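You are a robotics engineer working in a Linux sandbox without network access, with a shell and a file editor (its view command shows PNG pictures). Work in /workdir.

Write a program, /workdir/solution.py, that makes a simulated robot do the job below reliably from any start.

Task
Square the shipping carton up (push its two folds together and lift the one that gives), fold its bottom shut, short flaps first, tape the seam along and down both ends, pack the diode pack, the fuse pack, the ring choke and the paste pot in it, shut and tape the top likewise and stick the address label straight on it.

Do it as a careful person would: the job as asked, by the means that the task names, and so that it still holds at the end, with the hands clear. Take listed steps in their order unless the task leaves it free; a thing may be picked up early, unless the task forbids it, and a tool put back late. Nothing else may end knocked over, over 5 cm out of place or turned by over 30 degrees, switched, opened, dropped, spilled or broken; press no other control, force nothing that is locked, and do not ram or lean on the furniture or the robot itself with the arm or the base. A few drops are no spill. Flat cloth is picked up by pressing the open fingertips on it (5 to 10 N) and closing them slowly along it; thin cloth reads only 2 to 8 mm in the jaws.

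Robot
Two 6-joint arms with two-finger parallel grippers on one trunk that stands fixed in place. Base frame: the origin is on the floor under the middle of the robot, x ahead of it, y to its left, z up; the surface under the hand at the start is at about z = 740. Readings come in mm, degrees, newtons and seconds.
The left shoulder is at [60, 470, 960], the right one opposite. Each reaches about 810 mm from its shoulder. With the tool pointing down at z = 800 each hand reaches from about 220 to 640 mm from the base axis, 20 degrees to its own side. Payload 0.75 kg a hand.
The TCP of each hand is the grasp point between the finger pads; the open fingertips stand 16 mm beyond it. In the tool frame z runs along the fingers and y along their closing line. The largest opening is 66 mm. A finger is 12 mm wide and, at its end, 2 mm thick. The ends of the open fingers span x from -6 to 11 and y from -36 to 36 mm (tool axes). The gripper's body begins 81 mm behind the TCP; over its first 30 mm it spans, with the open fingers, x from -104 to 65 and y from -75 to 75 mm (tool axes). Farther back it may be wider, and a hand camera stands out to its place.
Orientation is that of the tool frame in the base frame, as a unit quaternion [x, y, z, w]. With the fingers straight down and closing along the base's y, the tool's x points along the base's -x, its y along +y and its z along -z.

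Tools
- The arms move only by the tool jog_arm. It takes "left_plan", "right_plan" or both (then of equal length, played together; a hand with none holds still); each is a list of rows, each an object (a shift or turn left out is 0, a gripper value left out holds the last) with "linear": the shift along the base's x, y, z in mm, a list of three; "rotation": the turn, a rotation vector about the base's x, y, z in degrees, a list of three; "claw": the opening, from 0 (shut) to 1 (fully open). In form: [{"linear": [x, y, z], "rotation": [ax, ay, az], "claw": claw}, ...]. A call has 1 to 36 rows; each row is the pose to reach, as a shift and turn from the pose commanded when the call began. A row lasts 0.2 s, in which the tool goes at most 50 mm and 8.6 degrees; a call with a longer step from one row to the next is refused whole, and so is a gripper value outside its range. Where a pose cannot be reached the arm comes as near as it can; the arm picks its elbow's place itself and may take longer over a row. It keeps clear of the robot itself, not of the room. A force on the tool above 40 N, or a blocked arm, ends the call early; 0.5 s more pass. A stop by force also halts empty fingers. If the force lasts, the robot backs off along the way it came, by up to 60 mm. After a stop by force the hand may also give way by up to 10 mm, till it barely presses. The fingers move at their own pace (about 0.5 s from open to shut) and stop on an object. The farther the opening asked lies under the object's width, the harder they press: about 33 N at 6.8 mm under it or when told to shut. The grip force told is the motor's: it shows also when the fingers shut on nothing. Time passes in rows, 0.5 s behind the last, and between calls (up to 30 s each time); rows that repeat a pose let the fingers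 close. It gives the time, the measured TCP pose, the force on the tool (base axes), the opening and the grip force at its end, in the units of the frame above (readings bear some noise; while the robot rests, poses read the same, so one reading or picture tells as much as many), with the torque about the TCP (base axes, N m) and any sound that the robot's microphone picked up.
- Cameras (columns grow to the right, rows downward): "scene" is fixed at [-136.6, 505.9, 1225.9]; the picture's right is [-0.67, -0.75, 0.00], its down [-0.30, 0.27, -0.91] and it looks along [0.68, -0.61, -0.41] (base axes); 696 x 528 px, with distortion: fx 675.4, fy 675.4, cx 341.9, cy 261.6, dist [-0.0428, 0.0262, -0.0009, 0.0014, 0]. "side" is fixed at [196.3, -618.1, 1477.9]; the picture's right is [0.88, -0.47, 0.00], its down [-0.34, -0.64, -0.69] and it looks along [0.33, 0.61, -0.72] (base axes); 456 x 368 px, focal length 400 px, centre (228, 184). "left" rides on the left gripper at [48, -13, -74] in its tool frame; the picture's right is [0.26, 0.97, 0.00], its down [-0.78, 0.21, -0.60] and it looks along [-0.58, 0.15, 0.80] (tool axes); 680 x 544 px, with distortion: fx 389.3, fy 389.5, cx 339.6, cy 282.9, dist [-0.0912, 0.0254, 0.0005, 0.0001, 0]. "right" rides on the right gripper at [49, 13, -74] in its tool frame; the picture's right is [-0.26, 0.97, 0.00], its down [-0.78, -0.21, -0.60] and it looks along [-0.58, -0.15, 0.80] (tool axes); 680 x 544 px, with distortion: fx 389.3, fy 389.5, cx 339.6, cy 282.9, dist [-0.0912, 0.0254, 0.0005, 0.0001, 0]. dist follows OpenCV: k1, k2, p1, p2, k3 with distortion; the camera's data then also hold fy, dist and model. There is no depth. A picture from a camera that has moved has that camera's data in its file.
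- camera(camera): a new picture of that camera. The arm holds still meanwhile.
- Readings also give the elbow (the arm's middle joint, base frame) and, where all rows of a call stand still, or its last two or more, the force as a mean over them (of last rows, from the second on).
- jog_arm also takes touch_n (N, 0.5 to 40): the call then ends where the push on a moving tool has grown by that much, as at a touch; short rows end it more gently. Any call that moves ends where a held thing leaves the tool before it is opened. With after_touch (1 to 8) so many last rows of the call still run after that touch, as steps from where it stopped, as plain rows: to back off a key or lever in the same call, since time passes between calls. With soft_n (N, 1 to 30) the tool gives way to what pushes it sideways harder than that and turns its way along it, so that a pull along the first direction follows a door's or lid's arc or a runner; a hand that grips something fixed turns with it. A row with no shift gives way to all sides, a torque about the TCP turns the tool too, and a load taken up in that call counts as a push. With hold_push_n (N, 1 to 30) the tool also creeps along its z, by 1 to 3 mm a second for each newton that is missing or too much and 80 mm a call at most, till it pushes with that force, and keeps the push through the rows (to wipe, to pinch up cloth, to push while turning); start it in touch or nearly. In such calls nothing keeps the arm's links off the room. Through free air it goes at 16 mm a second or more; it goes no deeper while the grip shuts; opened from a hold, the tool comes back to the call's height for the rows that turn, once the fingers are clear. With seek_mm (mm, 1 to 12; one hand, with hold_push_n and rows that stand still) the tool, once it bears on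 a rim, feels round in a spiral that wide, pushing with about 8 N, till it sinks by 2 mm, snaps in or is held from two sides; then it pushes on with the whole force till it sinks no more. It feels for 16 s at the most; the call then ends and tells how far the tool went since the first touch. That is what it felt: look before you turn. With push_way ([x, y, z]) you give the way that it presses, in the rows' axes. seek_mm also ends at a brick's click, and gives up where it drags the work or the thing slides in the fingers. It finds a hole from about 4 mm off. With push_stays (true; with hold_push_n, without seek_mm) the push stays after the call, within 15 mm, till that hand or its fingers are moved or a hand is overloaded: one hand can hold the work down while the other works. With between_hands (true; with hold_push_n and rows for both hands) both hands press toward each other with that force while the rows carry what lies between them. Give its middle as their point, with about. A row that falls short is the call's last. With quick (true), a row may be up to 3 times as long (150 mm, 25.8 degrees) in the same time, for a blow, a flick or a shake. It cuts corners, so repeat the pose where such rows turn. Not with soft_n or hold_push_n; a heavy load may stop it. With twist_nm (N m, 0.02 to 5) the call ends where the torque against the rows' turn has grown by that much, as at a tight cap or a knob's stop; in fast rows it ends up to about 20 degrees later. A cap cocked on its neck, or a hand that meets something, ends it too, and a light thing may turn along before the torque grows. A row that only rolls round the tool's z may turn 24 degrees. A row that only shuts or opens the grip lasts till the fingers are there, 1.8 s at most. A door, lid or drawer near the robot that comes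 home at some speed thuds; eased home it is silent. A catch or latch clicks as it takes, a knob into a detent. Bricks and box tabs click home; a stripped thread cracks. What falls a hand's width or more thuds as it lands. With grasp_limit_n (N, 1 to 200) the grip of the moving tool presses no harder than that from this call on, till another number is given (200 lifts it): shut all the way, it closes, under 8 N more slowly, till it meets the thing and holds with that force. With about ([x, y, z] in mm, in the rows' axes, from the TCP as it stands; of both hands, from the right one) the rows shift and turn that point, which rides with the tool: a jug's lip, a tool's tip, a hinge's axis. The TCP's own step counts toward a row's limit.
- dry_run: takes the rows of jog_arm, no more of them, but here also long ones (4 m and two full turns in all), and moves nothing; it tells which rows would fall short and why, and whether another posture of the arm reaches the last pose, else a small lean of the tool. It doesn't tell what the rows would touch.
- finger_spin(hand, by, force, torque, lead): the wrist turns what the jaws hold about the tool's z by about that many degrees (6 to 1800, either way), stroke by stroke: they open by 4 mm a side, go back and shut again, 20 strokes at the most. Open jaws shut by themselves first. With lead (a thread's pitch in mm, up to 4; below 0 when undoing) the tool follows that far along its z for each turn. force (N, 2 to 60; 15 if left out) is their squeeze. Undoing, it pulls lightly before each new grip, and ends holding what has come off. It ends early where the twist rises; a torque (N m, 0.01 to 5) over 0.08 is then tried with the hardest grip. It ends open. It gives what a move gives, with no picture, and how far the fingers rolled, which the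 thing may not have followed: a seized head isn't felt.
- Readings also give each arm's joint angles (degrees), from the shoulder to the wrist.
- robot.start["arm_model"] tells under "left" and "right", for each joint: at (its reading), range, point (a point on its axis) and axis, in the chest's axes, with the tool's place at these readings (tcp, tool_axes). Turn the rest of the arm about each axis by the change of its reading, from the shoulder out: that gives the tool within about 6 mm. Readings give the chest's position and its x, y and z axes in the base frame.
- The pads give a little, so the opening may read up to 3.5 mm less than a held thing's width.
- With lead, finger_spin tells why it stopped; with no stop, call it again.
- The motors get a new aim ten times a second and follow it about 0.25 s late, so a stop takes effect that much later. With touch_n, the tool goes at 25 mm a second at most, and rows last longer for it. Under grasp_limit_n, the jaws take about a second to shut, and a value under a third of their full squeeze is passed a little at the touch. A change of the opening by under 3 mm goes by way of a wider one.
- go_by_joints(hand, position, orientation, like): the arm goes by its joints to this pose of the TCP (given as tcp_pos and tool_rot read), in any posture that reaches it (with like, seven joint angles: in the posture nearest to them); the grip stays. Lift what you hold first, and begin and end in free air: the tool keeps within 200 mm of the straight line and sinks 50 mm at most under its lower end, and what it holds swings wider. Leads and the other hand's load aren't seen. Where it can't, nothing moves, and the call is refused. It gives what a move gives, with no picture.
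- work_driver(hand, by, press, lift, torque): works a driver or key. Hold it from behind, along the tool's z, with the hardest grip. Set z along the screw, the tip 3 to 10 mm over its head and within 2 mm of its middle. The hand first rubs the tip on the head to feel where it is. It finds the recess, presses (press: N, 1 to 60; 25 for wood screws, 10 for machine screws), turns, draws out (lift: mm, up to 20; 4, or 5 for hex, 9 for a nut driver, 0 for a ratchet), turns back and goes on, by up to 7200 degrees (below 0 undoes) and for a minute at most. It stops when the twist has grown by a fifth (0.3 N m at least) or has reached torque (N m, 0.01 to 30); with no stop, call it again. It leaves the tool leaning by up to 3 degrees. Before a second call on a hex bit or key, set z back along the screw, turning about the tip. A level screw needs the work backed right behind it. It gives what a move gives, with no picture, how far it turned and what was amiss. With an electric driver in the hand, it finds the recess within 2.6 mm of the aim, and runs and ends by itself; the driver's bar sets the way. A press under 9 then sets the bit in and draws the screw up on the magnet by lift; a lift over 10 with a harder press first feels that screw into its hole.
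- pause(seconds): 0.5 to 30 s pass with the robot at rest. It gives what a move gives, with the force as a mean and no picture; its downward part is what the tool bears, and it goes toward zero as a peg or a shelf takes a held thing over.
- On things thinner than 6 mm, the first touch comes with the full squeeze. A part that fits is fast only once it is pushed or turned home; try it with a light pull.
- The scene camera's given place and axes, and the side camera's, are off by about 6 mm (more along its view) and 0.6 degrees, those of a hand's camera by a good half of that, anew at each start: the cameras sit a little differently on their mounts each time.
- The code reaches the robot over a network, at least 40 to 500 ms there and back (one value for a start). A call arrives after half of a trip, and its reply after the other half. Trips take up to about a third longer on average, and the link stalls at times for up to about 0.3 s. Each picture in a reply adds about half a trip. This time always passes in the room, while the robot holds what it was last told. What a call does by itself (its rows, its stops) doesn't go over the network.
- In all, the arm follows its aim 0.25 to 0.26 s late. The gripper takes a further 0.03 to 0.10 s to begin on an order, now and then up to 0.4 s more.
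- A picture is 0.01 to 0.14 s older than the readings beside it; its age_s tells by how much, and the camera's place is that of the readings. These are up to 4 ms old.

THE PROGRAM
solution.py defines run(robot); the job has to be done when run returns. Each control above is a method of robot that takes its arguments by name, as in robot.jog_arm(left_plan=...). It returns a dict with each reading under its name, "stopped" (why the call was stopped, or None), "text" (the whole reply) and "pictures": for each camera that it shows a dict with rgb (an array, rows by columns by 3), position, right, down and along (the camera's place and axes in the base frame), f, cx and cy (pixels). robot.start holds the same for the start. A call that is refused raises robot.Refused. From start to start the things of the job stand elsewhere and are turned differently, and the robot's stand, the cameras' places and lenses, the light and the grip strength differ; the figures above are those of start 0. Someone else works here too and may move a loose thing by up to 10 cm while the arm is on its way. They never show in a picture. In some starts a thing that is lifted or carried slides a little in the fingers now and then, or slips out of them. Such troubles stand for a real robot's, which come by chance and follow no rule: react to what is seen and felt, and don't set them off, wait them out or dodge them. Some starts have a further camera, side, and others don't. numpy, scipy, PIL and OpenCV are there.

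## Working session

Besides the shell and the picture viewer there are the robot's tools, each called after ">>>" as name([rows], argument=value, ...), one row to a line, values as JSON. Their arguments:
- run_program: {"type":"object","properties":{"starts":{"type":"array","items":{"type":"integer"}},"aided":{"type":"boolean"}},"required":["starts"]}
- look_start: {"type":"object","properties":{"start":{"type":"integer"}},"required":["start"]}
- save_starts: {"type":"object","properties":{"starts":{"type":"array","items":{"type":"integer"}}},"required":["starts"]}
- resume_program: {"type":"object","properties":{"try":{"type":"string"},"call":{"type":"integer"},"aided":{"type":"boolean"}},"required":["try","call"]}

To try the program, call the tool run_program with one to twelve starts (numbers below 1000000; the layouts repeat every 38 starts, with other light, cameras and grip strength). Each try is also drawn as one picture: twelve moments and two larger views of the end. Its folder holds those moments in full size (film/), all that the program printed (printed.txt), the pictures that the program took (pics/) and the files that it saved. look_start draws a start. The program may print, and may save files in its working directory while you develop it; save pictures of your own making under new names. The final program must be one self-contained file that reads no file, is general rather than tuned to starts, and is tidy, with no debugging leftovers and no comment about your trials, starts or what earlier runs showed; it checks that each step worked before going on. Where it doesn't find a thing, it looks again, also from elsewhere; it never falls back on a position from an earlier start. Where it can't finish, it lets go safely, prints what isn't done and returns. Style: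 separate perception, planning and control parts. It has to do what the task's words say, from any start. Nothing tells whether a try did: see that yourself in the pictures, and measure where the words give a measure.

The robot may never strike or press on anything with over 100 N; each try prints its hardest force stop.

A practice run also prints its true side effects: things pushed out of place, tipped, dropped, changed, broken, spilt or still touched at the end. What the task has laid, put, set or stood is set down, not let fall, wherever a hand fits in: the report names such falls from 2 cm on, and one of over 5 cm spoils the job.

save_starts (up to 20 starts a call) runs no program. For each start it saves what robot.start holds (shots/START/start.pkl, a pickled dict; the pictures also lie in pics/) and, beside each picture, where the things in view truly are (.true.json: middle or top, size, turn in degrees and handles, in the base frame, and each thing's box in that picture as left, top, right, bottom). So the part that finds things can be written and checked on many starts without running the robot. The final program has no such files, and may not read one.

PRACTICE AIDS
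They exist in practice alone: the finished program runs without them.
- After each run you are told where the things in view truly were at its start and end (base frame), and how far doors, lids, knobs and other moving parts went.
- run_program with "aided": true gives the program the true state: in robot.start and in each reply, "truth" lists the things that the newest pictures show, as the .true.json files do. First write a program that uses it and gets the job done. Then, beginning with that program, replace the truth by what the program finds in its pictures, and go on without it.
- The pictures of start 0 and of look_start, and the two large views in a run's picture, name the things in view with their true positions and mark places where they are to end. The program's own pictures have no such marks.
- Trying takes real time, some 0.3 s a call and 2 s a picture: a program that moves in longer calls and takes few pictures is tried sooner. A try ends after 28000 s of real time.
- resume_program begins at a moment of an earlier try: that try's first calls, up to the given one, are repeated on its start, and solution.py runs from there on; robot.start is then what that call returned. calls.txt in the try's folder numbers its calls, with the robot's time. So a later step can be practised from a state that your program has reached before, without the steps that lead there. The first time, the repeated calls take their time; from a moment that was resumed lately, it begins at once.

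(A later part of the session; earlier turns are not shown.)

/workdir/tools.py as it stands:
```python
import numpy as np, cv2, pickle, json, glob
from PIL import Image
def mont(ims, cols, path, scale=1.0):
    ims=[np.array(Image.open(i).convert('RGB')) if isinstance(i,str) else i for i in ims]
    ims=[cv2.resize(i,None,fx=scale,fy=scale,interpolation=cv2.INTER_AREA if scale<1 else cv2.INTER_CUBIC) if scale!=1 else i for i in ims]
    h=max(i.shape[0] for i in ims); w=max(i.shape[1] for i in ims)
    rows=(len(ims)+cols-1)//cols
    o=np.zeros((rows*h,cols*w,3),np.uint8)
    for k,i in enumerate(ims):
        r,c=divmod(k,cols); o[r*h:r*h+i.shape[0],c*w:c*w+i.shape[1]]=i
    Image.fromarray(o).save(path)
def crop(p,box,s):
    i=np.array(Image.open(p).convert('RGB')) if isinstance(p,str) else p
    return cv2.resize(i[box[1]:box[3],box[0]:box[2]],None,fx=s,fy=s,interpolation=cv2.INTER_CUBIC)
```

View /workdir/tmp/a.png

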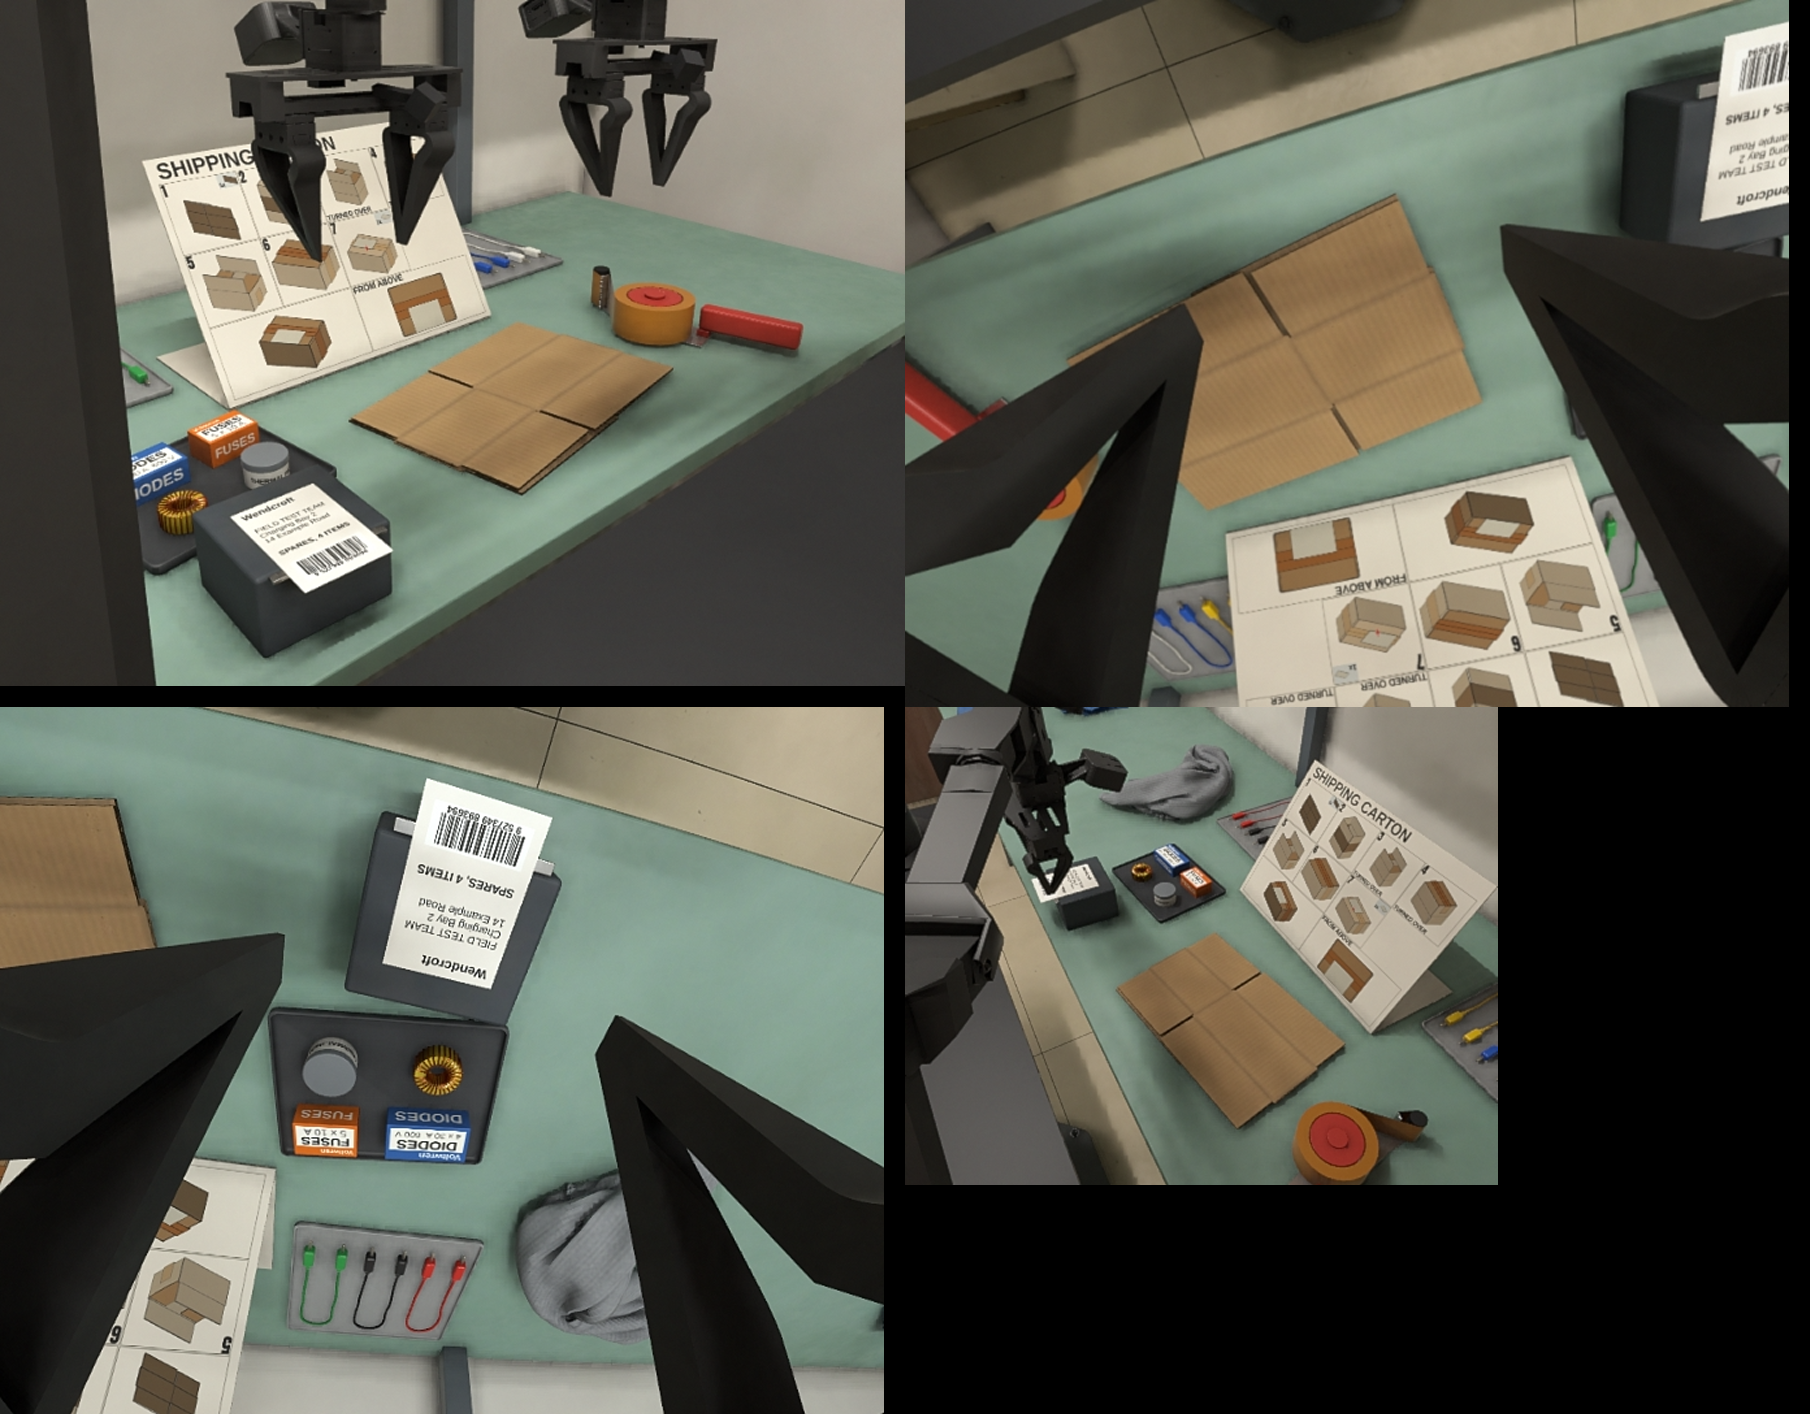

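View /workdir/tmp/b.png

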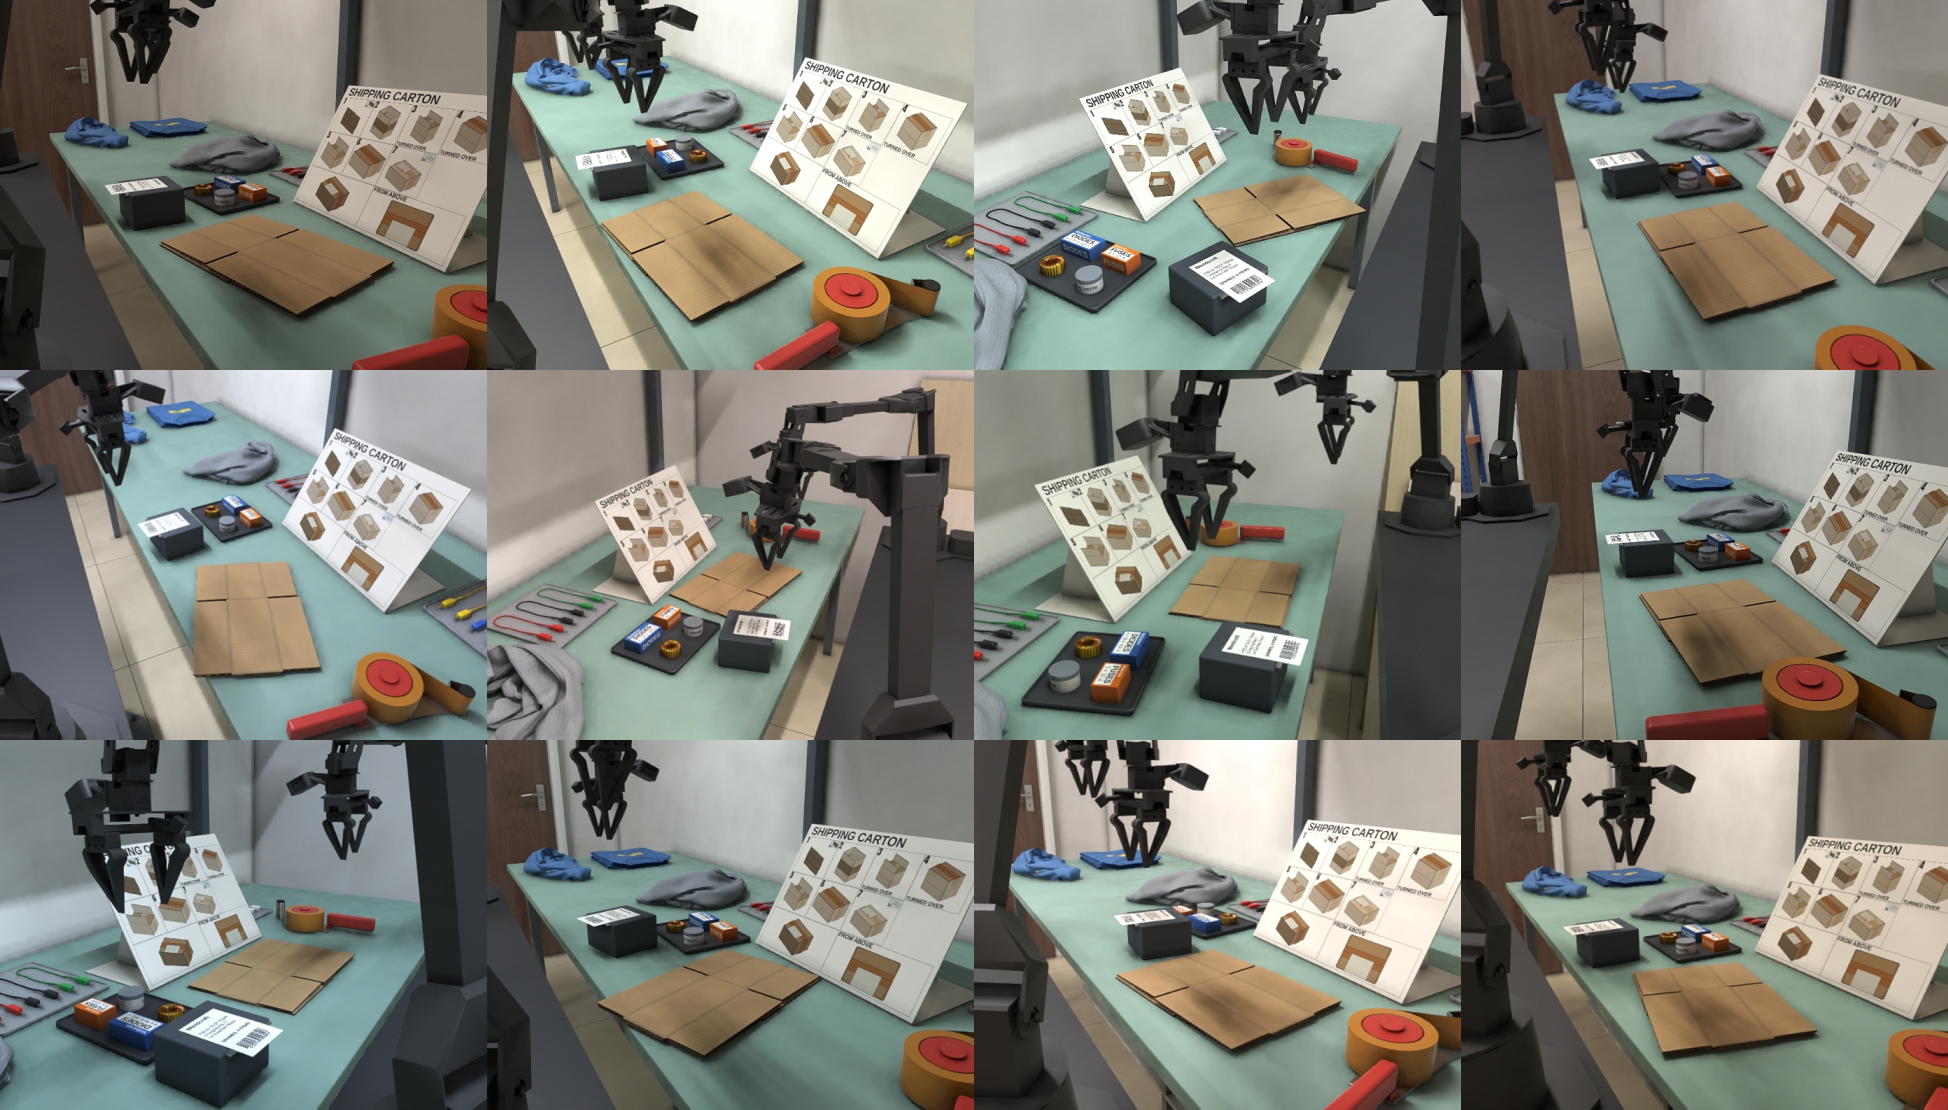

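```bash
cd /workdir; python3 -c "
from tools import *
mont([f'shots/{s}/pics/000_side.png' for s in range(0,20)],5,'tmp/a.png',0.85)
mont([f'shots/{s}/pics/000_side.png' for s in range(20,38)],5,'tmp/b.png',0.85)
names=set()
for s in range(38):
    T={}
    for f in glob.glob(f'shots/{s}/pics/*.true.json'):
        for t in json.load(open(f))['things']: T[t['name']]=t
    names|=set(T)
    d=pickle.load(open(f'shots/{s}/start.pkl','rb'))
    print(s,d['left_tcp_pos'],d['right_tcp_pos'],d['chest position'],d['arm_model']['left']['point'][1],d['arm_model']['right']['point'][1],d['pictures']['scene']['position'],d['pictures']['side']['position'],d['pictures']['scene']['rgb'].shape,d['pictures']['left']['rgb'].shape,d['pictures']['left']['f'])
print(names)
"
```

```text
0 [306.7, 175.4, 1059.8] [280.6, -65.1, 1064.9] [-0.1, 0.2, 960.2] [60.0, 470.0, 0.0] [60.0, -470.0, 0.0] [-136.6  505.9 1225.9] [ 196.3 -618.1 1477.9] (528, 696, 3) (544, 680, 3) 389.3
1 [431.2, 375.3, 1050.6] [285.9, -39.2, 1049.8] [-0.1, -0.0, 959.9] [60.0, 470.0, 0.0] [60.0, -470.0, 0.0] [ 105.4 -697.7 1070.4] [  41.8 -554.  1855. ] (528, 696, 3) (544, 680, 3) 389.3
2 [344.7, 235.9, 1028.0] [347.9, -56.5, 1015.7] [-0.0, 0.2, 960.0] [60.0, 470.0, 0.0] [60.0, -470.0, 0.0] [ 113.4 -733.4 1223.3] [ 149.5  714.9 1370.7] (528, 696, 3) (544, 680, 3) 389.3
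3 [315.2, 159.1, 1074.4] [372.5, -186.3, 990.2] [-0.1, 0.0, 959.9] [60.0, 470.0, 0.0] [60.0, -470.0, 0.0] [  96.3  668.2 1227.7] [ 317.3 -633.7 1603.1] (528, 696, 3) (544, 680, 3) 389.3
4 [356.1, 217.3, 982.2] [264.7, -115.8, 1077.3] [-0.1, 0.0, 960.0] [60.0, 470.0, 0.0] [60.0, -470.0, 0.0] [ 178.2 -816.3 1165.8] [ 612.  -530.5 1560.2] (528, 696, 3) (544, 680, 3) 389.3
5 [330.9, 710.6, 1024.4] [265.9, -111.9, 1064.3] [0.2, 0.1, 959.8] [60.0, 470.0, 0.0] [60.0, -470.0, 0.0] [ 179.8 -770.6 1328.6] [ -42.4  723.2 1610.9] (528, 696, 3) (544, 680, 3) 389.3
6 [324.7, 138.1, 1005.3] [371.8, -189.3, 1017.8] [-0.0, -0.2, 960.0] [60.0, 470.0, 0.0] [60.0, -470.0, 0.0] [ 101.7  915.9 1370.3] [ 235.9 -729.9 1378.3] (528, 696, 3) (544, 680, 3) 389.3
7 [418.2, 286.1, 1003.6] [281.3, -63.0, 1068.3] [0.1, 0.0, 959.9] [60.0, 470.0, 0.0] [60.0, -470.0, 0.0] [ 231.9  821.8 1173.9] [ 182.  -538.4 1539.1] (528, 696, 3) (544, 680, 3) 389.3
8 [449.0, 345.0, 998.6] [349.1, -43.4, 977.7] [0.2, -0.1, 960.0] [60.0, 470.0, 0.0] [60.0, -470.0, 0.0] [ 272.  -751.8 1090.6] [  83.8 -701.9 1771. ] (528, 696, 3) (544, 680, 3) 389.3
9 [441.0, 315.8, 997.2] [332.7, -115.7, 1015.0] [-0.0, 0.2, 960.2] [60.0, 470.0, 0.0] [60.0, -470.0, 0.0] [  63.   720.5 1118.6] [ 189.3 -613.5 1392.2] (528, 696, 3) (544, 680, 3) 389.3
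10 [361.9, 208.4, 1002.7] [274.3, -89.0, 1073.9] [0.0, 0.1, 960.0] [60.0, 470.0, 0.0] [60.0, -470.0, 0.0] [  93.1 -692.5 1099.1] [ 686.9  665.9 1347.5] (528, 696, 3) (544, 680, 3) 389.3
11 [351.2, 225.9, 1080.1] [344.9, -71.3, 981.3] [0.1, -0.0, 959.9] [60.0, 470.0, 0.0] [60.0, -470.0, 0.0] [  62.8 -760.5 1093. ] [ 639.7 -691.3 1397.4] (528, 696, 3) (544, 680, 3) 389.3
12 [266.6, 112.2, 1073.5] [321.3, -145.1, 1001.6] [0.2, -0.1, 959.8] [60.0, 470.0, 0.0] [60.0, -470.0, 0.0] [  80.2 -835.9 1070.1] [ 246.7  486.2 1492.7] (528, 696, 3) (544, 680, 3) 389.3
13 [341.3, 700.3, 1064.9] [318.5, -152.3, 1023.3] [-0.1, -0.0, 960.0] [60.0, 470.0, 0.0] [60.0, -470.0, 0.0] [ -53.5  968.  1267.4] [ -40.3  978.5 1902.2] (528, 696, 3) (544, 680, 3) 389.3
14 [400.1, 280.2, 1025.0] [282.7, -56.5, 1069.1] [0.1, 0.1, 960.0] [60.0, 470.0, 0.0] [60.0, -470.0, 0.0] [ 218.1  752.6 1126.8] [ 173.7 -672.7 1392.1] (528, 696, 3) (544, 680, 3) 389.3
15 [355.3, 678.6, 974.5] [406.8, -258.1, 1023.0] [0.1, -0.2, 960.0] [60.0, 470.0, 0.0] [60.0, -470.0, 0.0] [  71.6 -847.4 1124.7] [ 882.5  843.5 1465.4] (528, 696, 3) (544, 680, 3) 389.3
16 [343.5, 694.3, 984.8] [377.8, -176.4, 1004.5] [0.1, 0.1, 960.2] [60.0, 470.0, 0.0] [60.0, -470.0, 0.0] [ 234.8 -892.6 1066.8] [-212.1  858.6 1894.4] (528, 696, 3) (544, 680, 3) 389.3
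17 [366.8, 199.5, 1002.7] [337.0, -104.9, 1042.4] [0.1, -0.2, 959.9] [60.0, 470.0, 0.0] [60.0, -470.0, 0.0] [ 220.7 -838.9 1181. ] [  64.5 -809.6 1772. ] (528, 696, 3) (544, 680, 3) 389.3
18 [337.7, 246.4, 1045.0] [283.3, -52.8, 1041.1] [0.1, 0.0, 960.0] [60.0, 470.0, 0.0] [60.0, -470.0, 0.0] [  41.1 -693.7 1275. ] [ -13.5 -559.6 1912.4] (528, 696, 3) (544, 680, 3) 389.3
19 [315.3, 159.9, 1060.7] [339.5, -93.2, 987.6] [0.0, 0.0, 960.1] [60.0, 470.0, 0.0] [60.0, -470.0, 0.0] [ 253.2 -745.7 1199.4] [ 250.4  639.9 1413.1] (528, 696, 3) (544, 680, 3) 389.3
20 [307.6, 735.1, 1041.3] [325.7, -134.4, 1004.4] [-0.0, -0.1, 960.0] [60.0, 470.0, 0.0] [60.0, -470.0, 0.0] [ 277.5 -796.8 1116.5] [ 124.2  684.2 1749. ] (528, 696, 3) (544, 680, 3) 389.3
21 [363.3, 205.4, 1025.8] [278.5, -73.3, 1039.3] [-0.2, 0.0, 959.9] [60.0, 470.0, 0.0] [60.0, -470.0, 0.0] [ 193.7 -826.9 1128.9] [ 223.5 -834.7 1787.5] (528, 696, 3) (544, 680, 3) 389.3
22 [336.2, 106.8, 1048.9] [366.2, -200.9, 1023.7] [0.1, -0.1, 960.0] [60.0, 470.0, 0.0] [60.0, -470.0, 0.0] [-116.8  492.4 1151.4] [ 651.2  343.  1585.4] (528, 696, 3) (544, 680, 3) 389.3
23 [358.0, 214.1, 1022.5] [343.7, -77.5, 990.3] [-0.2, 0.0, 959.9] [60.0, 470.0, 0.0] [60.0, -470.0, 0.0] [ 113.8 -753.2 1257.1] [ 890.4  426.3 1503.3] (528, 696, 3) (544, 680, 3) 389.3
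24 [335.4, 705.8, 1013.3] [387.0, -154.5, 972.0] [0.0, -0.0, 959.8] [60.0, 470.0, 0.0] [60.0, -470.0, 0.0] [ 273.9 -791.2 1333.3] [ -92.6  719.9 1597.8] (528, 696, 3) (544, 680, 3) 389.3
25 [389.5, 220.1, 1016.9] [394.9, -132.1, 971.3] [-0.1, 0.0, 959.8] [60.0, 470.0, 0.0] [60.0, -470.0, 0.0] [ -98.8  514.6 1249.8] [ 812.5  726.2 1725.7] (528, 696, 3) (544, 680, 3) 389.3
26 [366.9, 199.3, 1041.8] [284.2, -49.0, 1058.8] [0.0, -0.1, 960.0] [60.0, 470.0, 0.0] [60.0, -470.0, 0.0] [  51.9 -722.4 1269.5] [ 618.1  502.  1590.6] (528, 696, 3) (544, 680, 3) 389.3
27 [313.5, 162.8, 1073.4] [272.4, -95.3, 1063.3] [0.1, -0.1, 960.0] [60.0, 470.0, 0.0] [60.0, -470.0, 0.0] [  61.5 -834.  1169.6] [  85.6  390.  1633.5] (528, 696, 3) (544, 680, 3) 389.3
28 [310.9, 731.8, 1037.4] [326.6, -132.6, 1034.6] [-0.0, 0.0, 960.2] [60.0, 470.0, 0.0] [60.0, -470.0, 0.0] [ 170.8 -765.8 1265. ] [-295.9 1045.4 2301.8] (528, 696, 3) (544, 680, 3) 389.3
29 [444.4, 275.3, 989.7] [327.8, -129.3, 1030.1] [0.1, 0.1, 960.0] [60.0, 470.0, 0.0] [60.0, -470.0, 0.0] [-202.8 -920.6 1382.3] [ 321.4 -542.3 1573.7] (528, 696, 3) (544, 680, 3) 389.3
30 [323.3, 720.2, 1051.9] [275.0, -87.2, 1078.1] [-0.1, -0.2, 960.0] [60.0, 470.0, 0.0] [60.0, -470.0, 0.0] [ 239.5 -816.2 1255.9] [-137.9  888.8 1974.9] (528, 696, 3) (544, 680, 3) 389.3
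31 [356.2, 217.8, 1049.8] [344.5, -70.2, 994.8] [-0.1, -0.2, 960.0] [60.0, 470.0, 0.0] [60.0, -470.0, 0.0] [-439.4 1212.7 1563.2] [ 227.4 -767.9 1373.3] (528, 696, 3) (544, 680, 3) 389.3
32 [335.7, 109.0, 1011.6] [271.8, -97.6, 1076.3] [-0.1, -0.1, 960.1] [60.0, 470.0, 0.0] [60.0, -470.0, 0.0] [ 121.4  670.7 1124.4] [ 276.6 -704.4 1485. ] (528, 696, 3) (544, 680, 3) 389.3
33 [366.0, 200.2, 1027.7] [342.7, -80.2, 970.9] [0.1, 0.0, 960.1] [60.0, 470.0, 0.0] [60.0, -470.0, 0.0] [ 285.4 -785.  1163.3] [ 752.9  558.2 1442.4] (528, 696, 3) (544, 680, 3) 389.3
34 [357.5, 216.6, 1054.3] [348.6, -47.5, 987.0] [-0.1, -0.0, 960.1] [60.0, 470.0, 0.0] [60.0, -470.0, 0.0] [ 203.6  796.4 1150. ] [  69.  -654.9 1845.5] (528, 696, 3) (544, 680, 3) 389.3
35 [304.3, 737.2, 1011.2] [341.1, -89.1, 1024.0] [0.0, 0.0, 959.9] [60.0, 470.0, 0.0] [60.0, -470.0, 0.0] [ 307.7 -773.7 1242.9] [ 224.2 -374.8 1753.2] (528, 696, 3) (544, 680, 3) 389.3
36 [269.8, 103.1, 1071.8] [323.0, -141.9, 1054.7] [-0.1, -0.0, 960.2] [60.0, 470.0, 0.0] [60.0, -470.0, 0.0] [  21.2 -767.4 1179.9] [ 153.   564.8 1437.1] (528, 696, 3) (544, 680, 3) 389.3
37 [360.0, 211.2, 995.3] [272.9, -93.1, 1077.2] [-0.0, 0.0, 960.1] [60.0, 470.0, 0.0] [60.0, -470.0, 0.0] [ 113.4 -829.6 1098.5] [ 789.5  505.8 1379.8] (528, 696, 3) (544, 680, 3) 389.3
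{'label feeder', 'diode pack', 'shipping carton left bottom flap', 'shipping carton back bottom flap', 'shipping carton right bottom flap', 'shipping carton left top flap', 'shipping carton left wall', 'shipping carton', 'shipping carton right wall', 'shipping carton front top flap', 'goods tray', 'ring choke', 'shipping carton inside', 'shipping carton front bottom flap', 'shipping carton back top flap', 'shipping carton right top flap', 'address label', 'fuse pack', 'shipping carton back wall', 'paste pot'}
```

View /workdir/tmp/a.png

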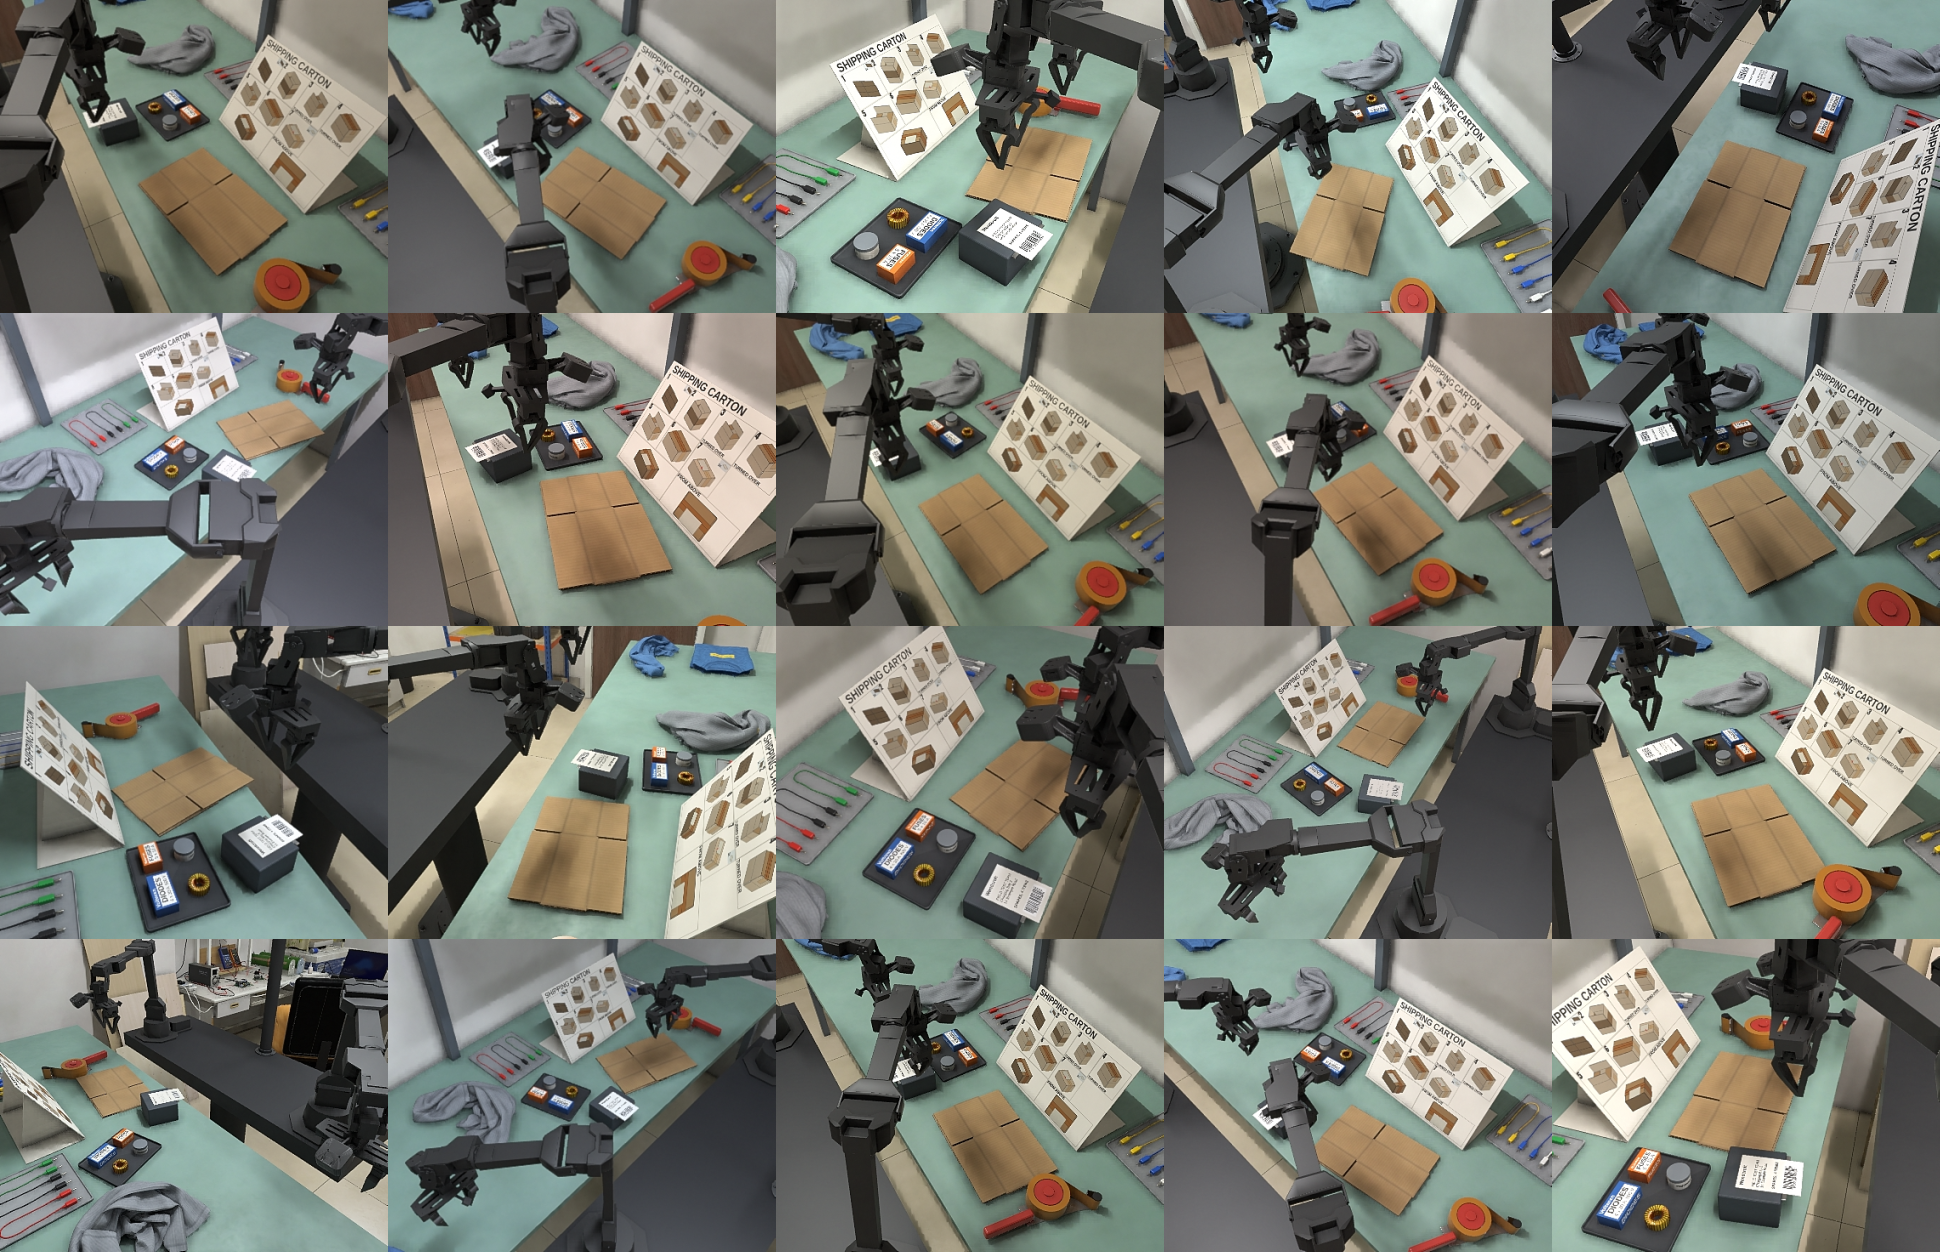

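View /workdir/tmp/b.png

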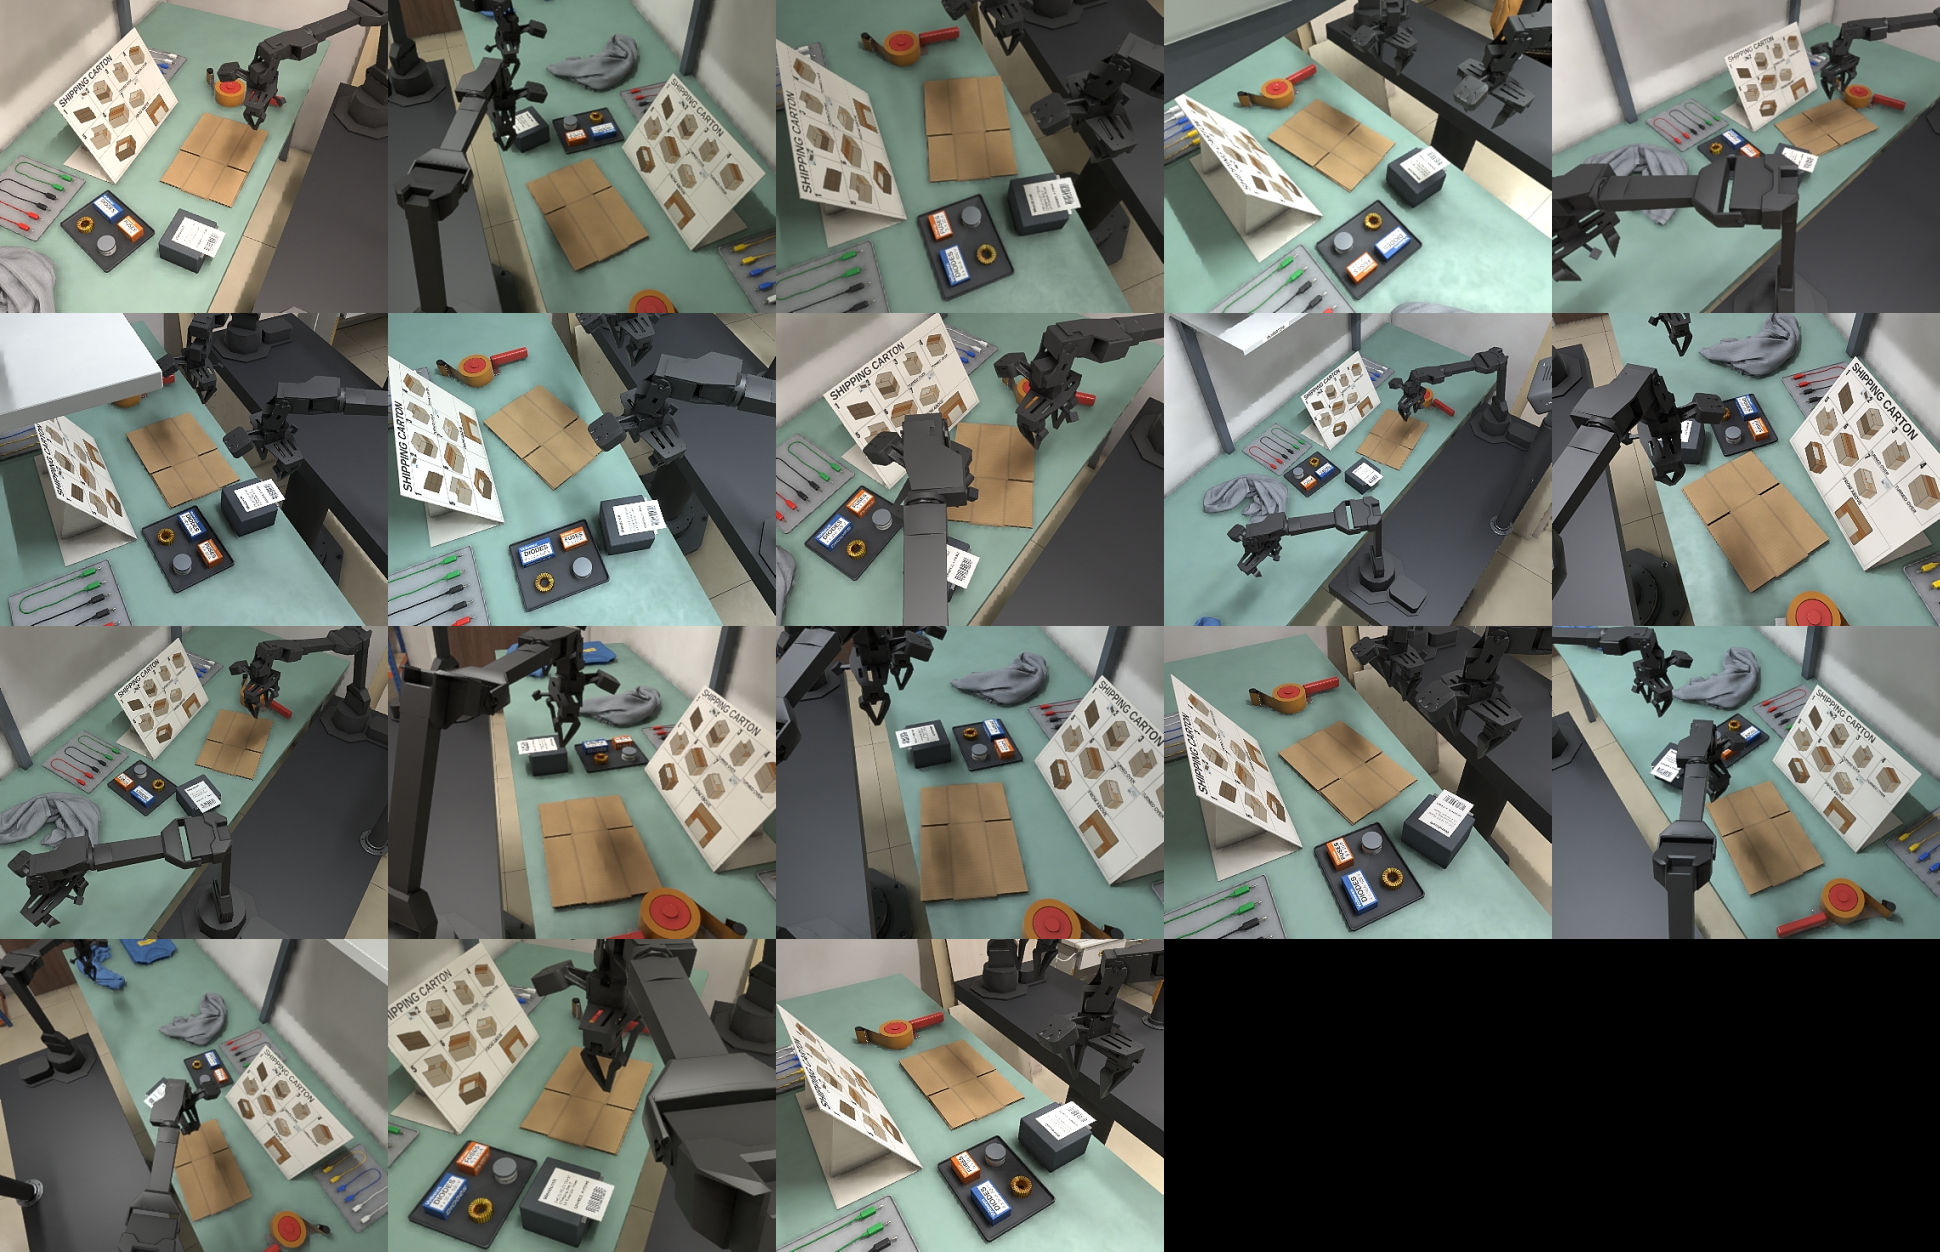

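```bash
cd /workdir
python3 - <<'E'
import pickle,numpy as np
from scipy.spatial.transform import Rotation as R
np.set_printoptions(precision=2,suppress=True,linewidth=150)
for s in (0,5,7):
  d=pickle.load(open(f'shots/{s}/start.pkl','rb'))
  for side in ('left','right'):
    m=d['arm_model'][side]
    P=np.array(m['point']);A=np.array(m['axis']);q=np.array(m['at'])
    # undo joints to the zero posture
    tcp=np.array(m['tcp']);T=np.array(m['tool_axes']).T
    for j in range(7):
        if j==2: continue
        r=R.from_rotvec(-np.radians(q[j])*A[j]/np.linalg.norm(A[j])).as_matrix()
        P[j+1:]=(P[j+1:]-P[j])@r.T+P[j];A[j+1:]=A[j+1:]@r.T
        tcp=r@(tcp-P[j])+P[j];T=r@T
    print(side,P.round(1).tolist(),A.round(2).tolist(),tcp,T.round(3).tolist())
E
```

```text
left [[60.0, 470.0, -48.0], [60.0, 470.0, 0.0], [60.0, 470.0, 0.0], [119.5, 469.9, 300.0], [119.6, 470.0, 500.0], [119.6, 470.0, 600.1], [119.5, 470.0, 704.8]] [[0.0, 0.0, -1.0], [-0.0, 1.0, 0.0], [0.0, 0.0, 0.0], [-0.0, 1.0, 0.0], [0.0, -0.0, -1.0], [-0.0, 1.0, -0.0], [0.0, 0.0, -1.0]] [119.49 470.03 799.78] [[1.0, 0.001, -0.001], [-0.001, 1.0, -0.0], [0.001, 0.0, 1.0]]
right [[60.0, -470.0, -48.0], [60.0, -470.0, 0.0], [60.0, -470.0, 0.0], [119.6, -470.0, 300.1], [119.6, -470.0, 500.0], [119.6, -470.0, 600.0], [119.6, -470.0, 704.7]] [[0.0, 0.0, 1.0], [0.0, 1.0, 0.0], [0.0, 0.0, 0.0], [0.0, 1.0, -0.0], [-0.0, -0.0, 1.0], [0.0, 1.0, 0.0], [-0.0, 0.0, 1.0]] [ 119.54 -469.91  799.72] [[1.0, -0.001, -0.001], [0.001, 1.0, 0.0], [0.001, -0.0, 1.0]]
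left [[60.0, 470.0, -48.0], [60.0, 470.0, 0.0], [60.0, 470.0, 0.0], [119.6, 470.0, 300.0], [119.5, 469.9, 499.9], [119.6, 469.9, 600.0], [119.6, 470.0, 704.7]] [[0.0, 0.0, -1.0], [0.0, 1.0, 0.0], [0.0, 0.0, 0.0], [0.0, 1.0, -0.0], [0.0, 0.0, -1.0], [-0.0, 1.0, 0.0], [-0.0, 0.0, -1.0]] [119.52 469.98 799.65] [[1.0, 0.001, -0.001], [-0.001, 1.0, -0.0], [0.001, -0.0, 1.0]]
right [[60.0, -470.0, -48.1], [60.0, -470.0, 0.0], [60.0, -470.0, 0.0], [119.6, -470.0, 300.0], [119.6, -470.0, 500.0], [119.5, -470.0, 600.0], [119.5, -470.0, 704.8]] [[0.0, 0.0, 1.0], [-0.0, 1.0, 0.0], [0.0, 0.0, 0.0], [-0.0, 1.0, -0.0], [-0.0, -0.0, 1.0], [-0.0, 1.0, -0.0], [-0.0, -0.0, 1.0]] [ 119.41 -470.09  799.84] [[1.0, -0.001, -0.001], [0.001, 1.0, -0.0], [0.001, 0.0, 1.0]]
left [[60.0, 470.0, -48.0], [60.0, 470.0, 0.0], [60.0, 470.0, 0.0], [119.6, 470.0, 300.0], [119.5, 470.0, 500.0], [119.6, 470.0, 600.0], [119.6, 470.0, 704.7]] [[0.0, 0.0, -1.0], [-0.0, 1.0, 0.0], [0.0, 0.0, 0.0], [-0.0, 1.0, -0.0], [0.0, -0.0, -1.0], [-0.0, 1.0, -0.0], [0.0, 0.0, -1.0]] [119.56 470.07 799.72] [[1.0, 0.001, -0.001], [-0.001, 1.0, -0.0], [0.001, 0.0, 1.0]]
right [[60.0, -470.0, -48.1], [60.0, -470.0, 0.0], [60.0, -470.0, 0.0], [119.6, -470.0, 300.0], [119.6, -470.0, 499.9], [119.6, -470.0, 600.0], [119.6, -470.0, 704.7]] [[0.0, 0.0, 1.0], [-0.0, 1.0, 0.0], [0.0, 0.0, 0.0], [-0.0, 1.0, -0.0], [0.0, -0.0, 1.0], [-0.0, 1.0, 0.0], [-0.0, -0.0, 1.0]] [ 119.49 -469.95  799.71] [[1.0, -0.001, -0.001], [0.001, 1.0, -0.0], [0.001, 0.0, 1.0]]
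```

```bash
cd /workdir; mkdir -p src; cat > src/base0.py <<'E'
import numpy as np, cv2, pickle, os, time
from scipy.spatial.transform import Rotation as Rot
np.set_printoptions(precision=1,suppress=True,linewidth=170)
def unit(v):
    v=np.asarray(v,float); return v/np.linalg.norm(v)
def rv(v): return Rot.from_rotvec(np.radians(v)).as_matrix()
def frame(z,y):
    z=unit(z); y=unit(np.asarray(y,float)-np.dot(y,z)*z); return np.column_stack([np.cross(y,z),y,z])
def framex(z,x):
    z=unit(z); x=unit(np.asarray(x,float)-np.dot(x,z)*z); return np.column_stack([x,np.cross(z,x),z])
def pose(R,p):
    T=np.eye(4);T[:3,:3]=R;T[:3,3]=p;return T
class Rig:
    def __init__(s,robot):
        s.r=robot; s.last=robot.start
        s.cmd={h:s.read(h) for h in('left','right')}
        s.log=[]
    def read(s,h):
        return pose(Rot.from_quat(s.last[h+'_tool_rot']).as_matrix(),s.last[h+'_tcp_pos'])
    def move(s,left=None,right=None,step=30,turn=7,hold=0,claw={},**kw):
        tg={h:t for h,t in(('left',left),('right',right)) if t is not None}
        n=1
        for h,t in tg.items():
            c=s.cmd[h]
            n=max(n,int(np.ceil(np.linalg.norm(t[:3,3]-c[:3,3])/step)),int(np.ceil(np.degrees(Rot.from_matrix(t[:3,:3]@c[:3,:3].T).magnitude())/turn)))
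        plans={}
        for h,t in tg.items():
            c=s.cmd[h]; d=t[:3,3]-c[:3,3]; w=np.degrees(Rot.from_matrix(t[:3,:3]@c[:3,:3].T).as_rotvec())
            plans[h+'_plan']=[dict(linear=(d*min(1,k/n)).tolist(),rotation=(w*min(1,k/n)).tolist(),**({'claw':claw[h]} if h in claw else {})) for k in range(1,n+hold+1)]
            s.cmd[h]=t
        s.last=s.r.jog_arm(**plans,**kw)
        return s.last
    def pic(s,c,name=None):
        r=s.r.camera(camera=c); 
        s.log.append(r); pickle.dump(s.log,open('log.pkl','wb'))
        return r
E
cat src/base0.py > solution.py; cat >> solution.py <<'E'
def run(robot):
    g=Rig(robot)
    print(os.getcwd(),os.listdir('.'),[a for a in dir(robot) if not a.startswith('__')])
    print(robot.start.get('truth'))
    t=time.time()
    r=g.move(right=pose(frame([0,0,-1],[0,1,0]),[420,-450,1000]),left=pose(frame([0,0,-1],[0,1,0]),[400,200,1000]))
    print(r['text'],r.keys(),list(r['pictures']),time.time()-t)
    r=g.pic('right'); print(r['text'],r.keys(),time.time()-t)
    for p,z in (([480,-470,900],[0,0,-1]),([560,-500,850],[0,0,-1]),([400,-500,880],[0,0,-1]),([480,-500,850],[0.6,0,-1]),([500,-500,830],[1.5,0,-1])):
        r=g.move(right=pose(frame(z,[0,1,0]),p)); print(p,r['right_tcp_pos'],r['right_tool_rot'],r['right_ft_force'],r['stopped'],time.time()-t)
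        g.pic('right')
    print(r['text'])
    r=g.move(right=pose(frame([0,0,-1],[0,1,0]),[420,-450,1000]))
    r=g.move(right=pose(framex([1.2,1.0,0.1],[0,0,-1])@np.eye(3),[520,-230,950])); print(r['text'])
    g.pic('right');g.pic('scene')
E
```

```text
(no output)
```

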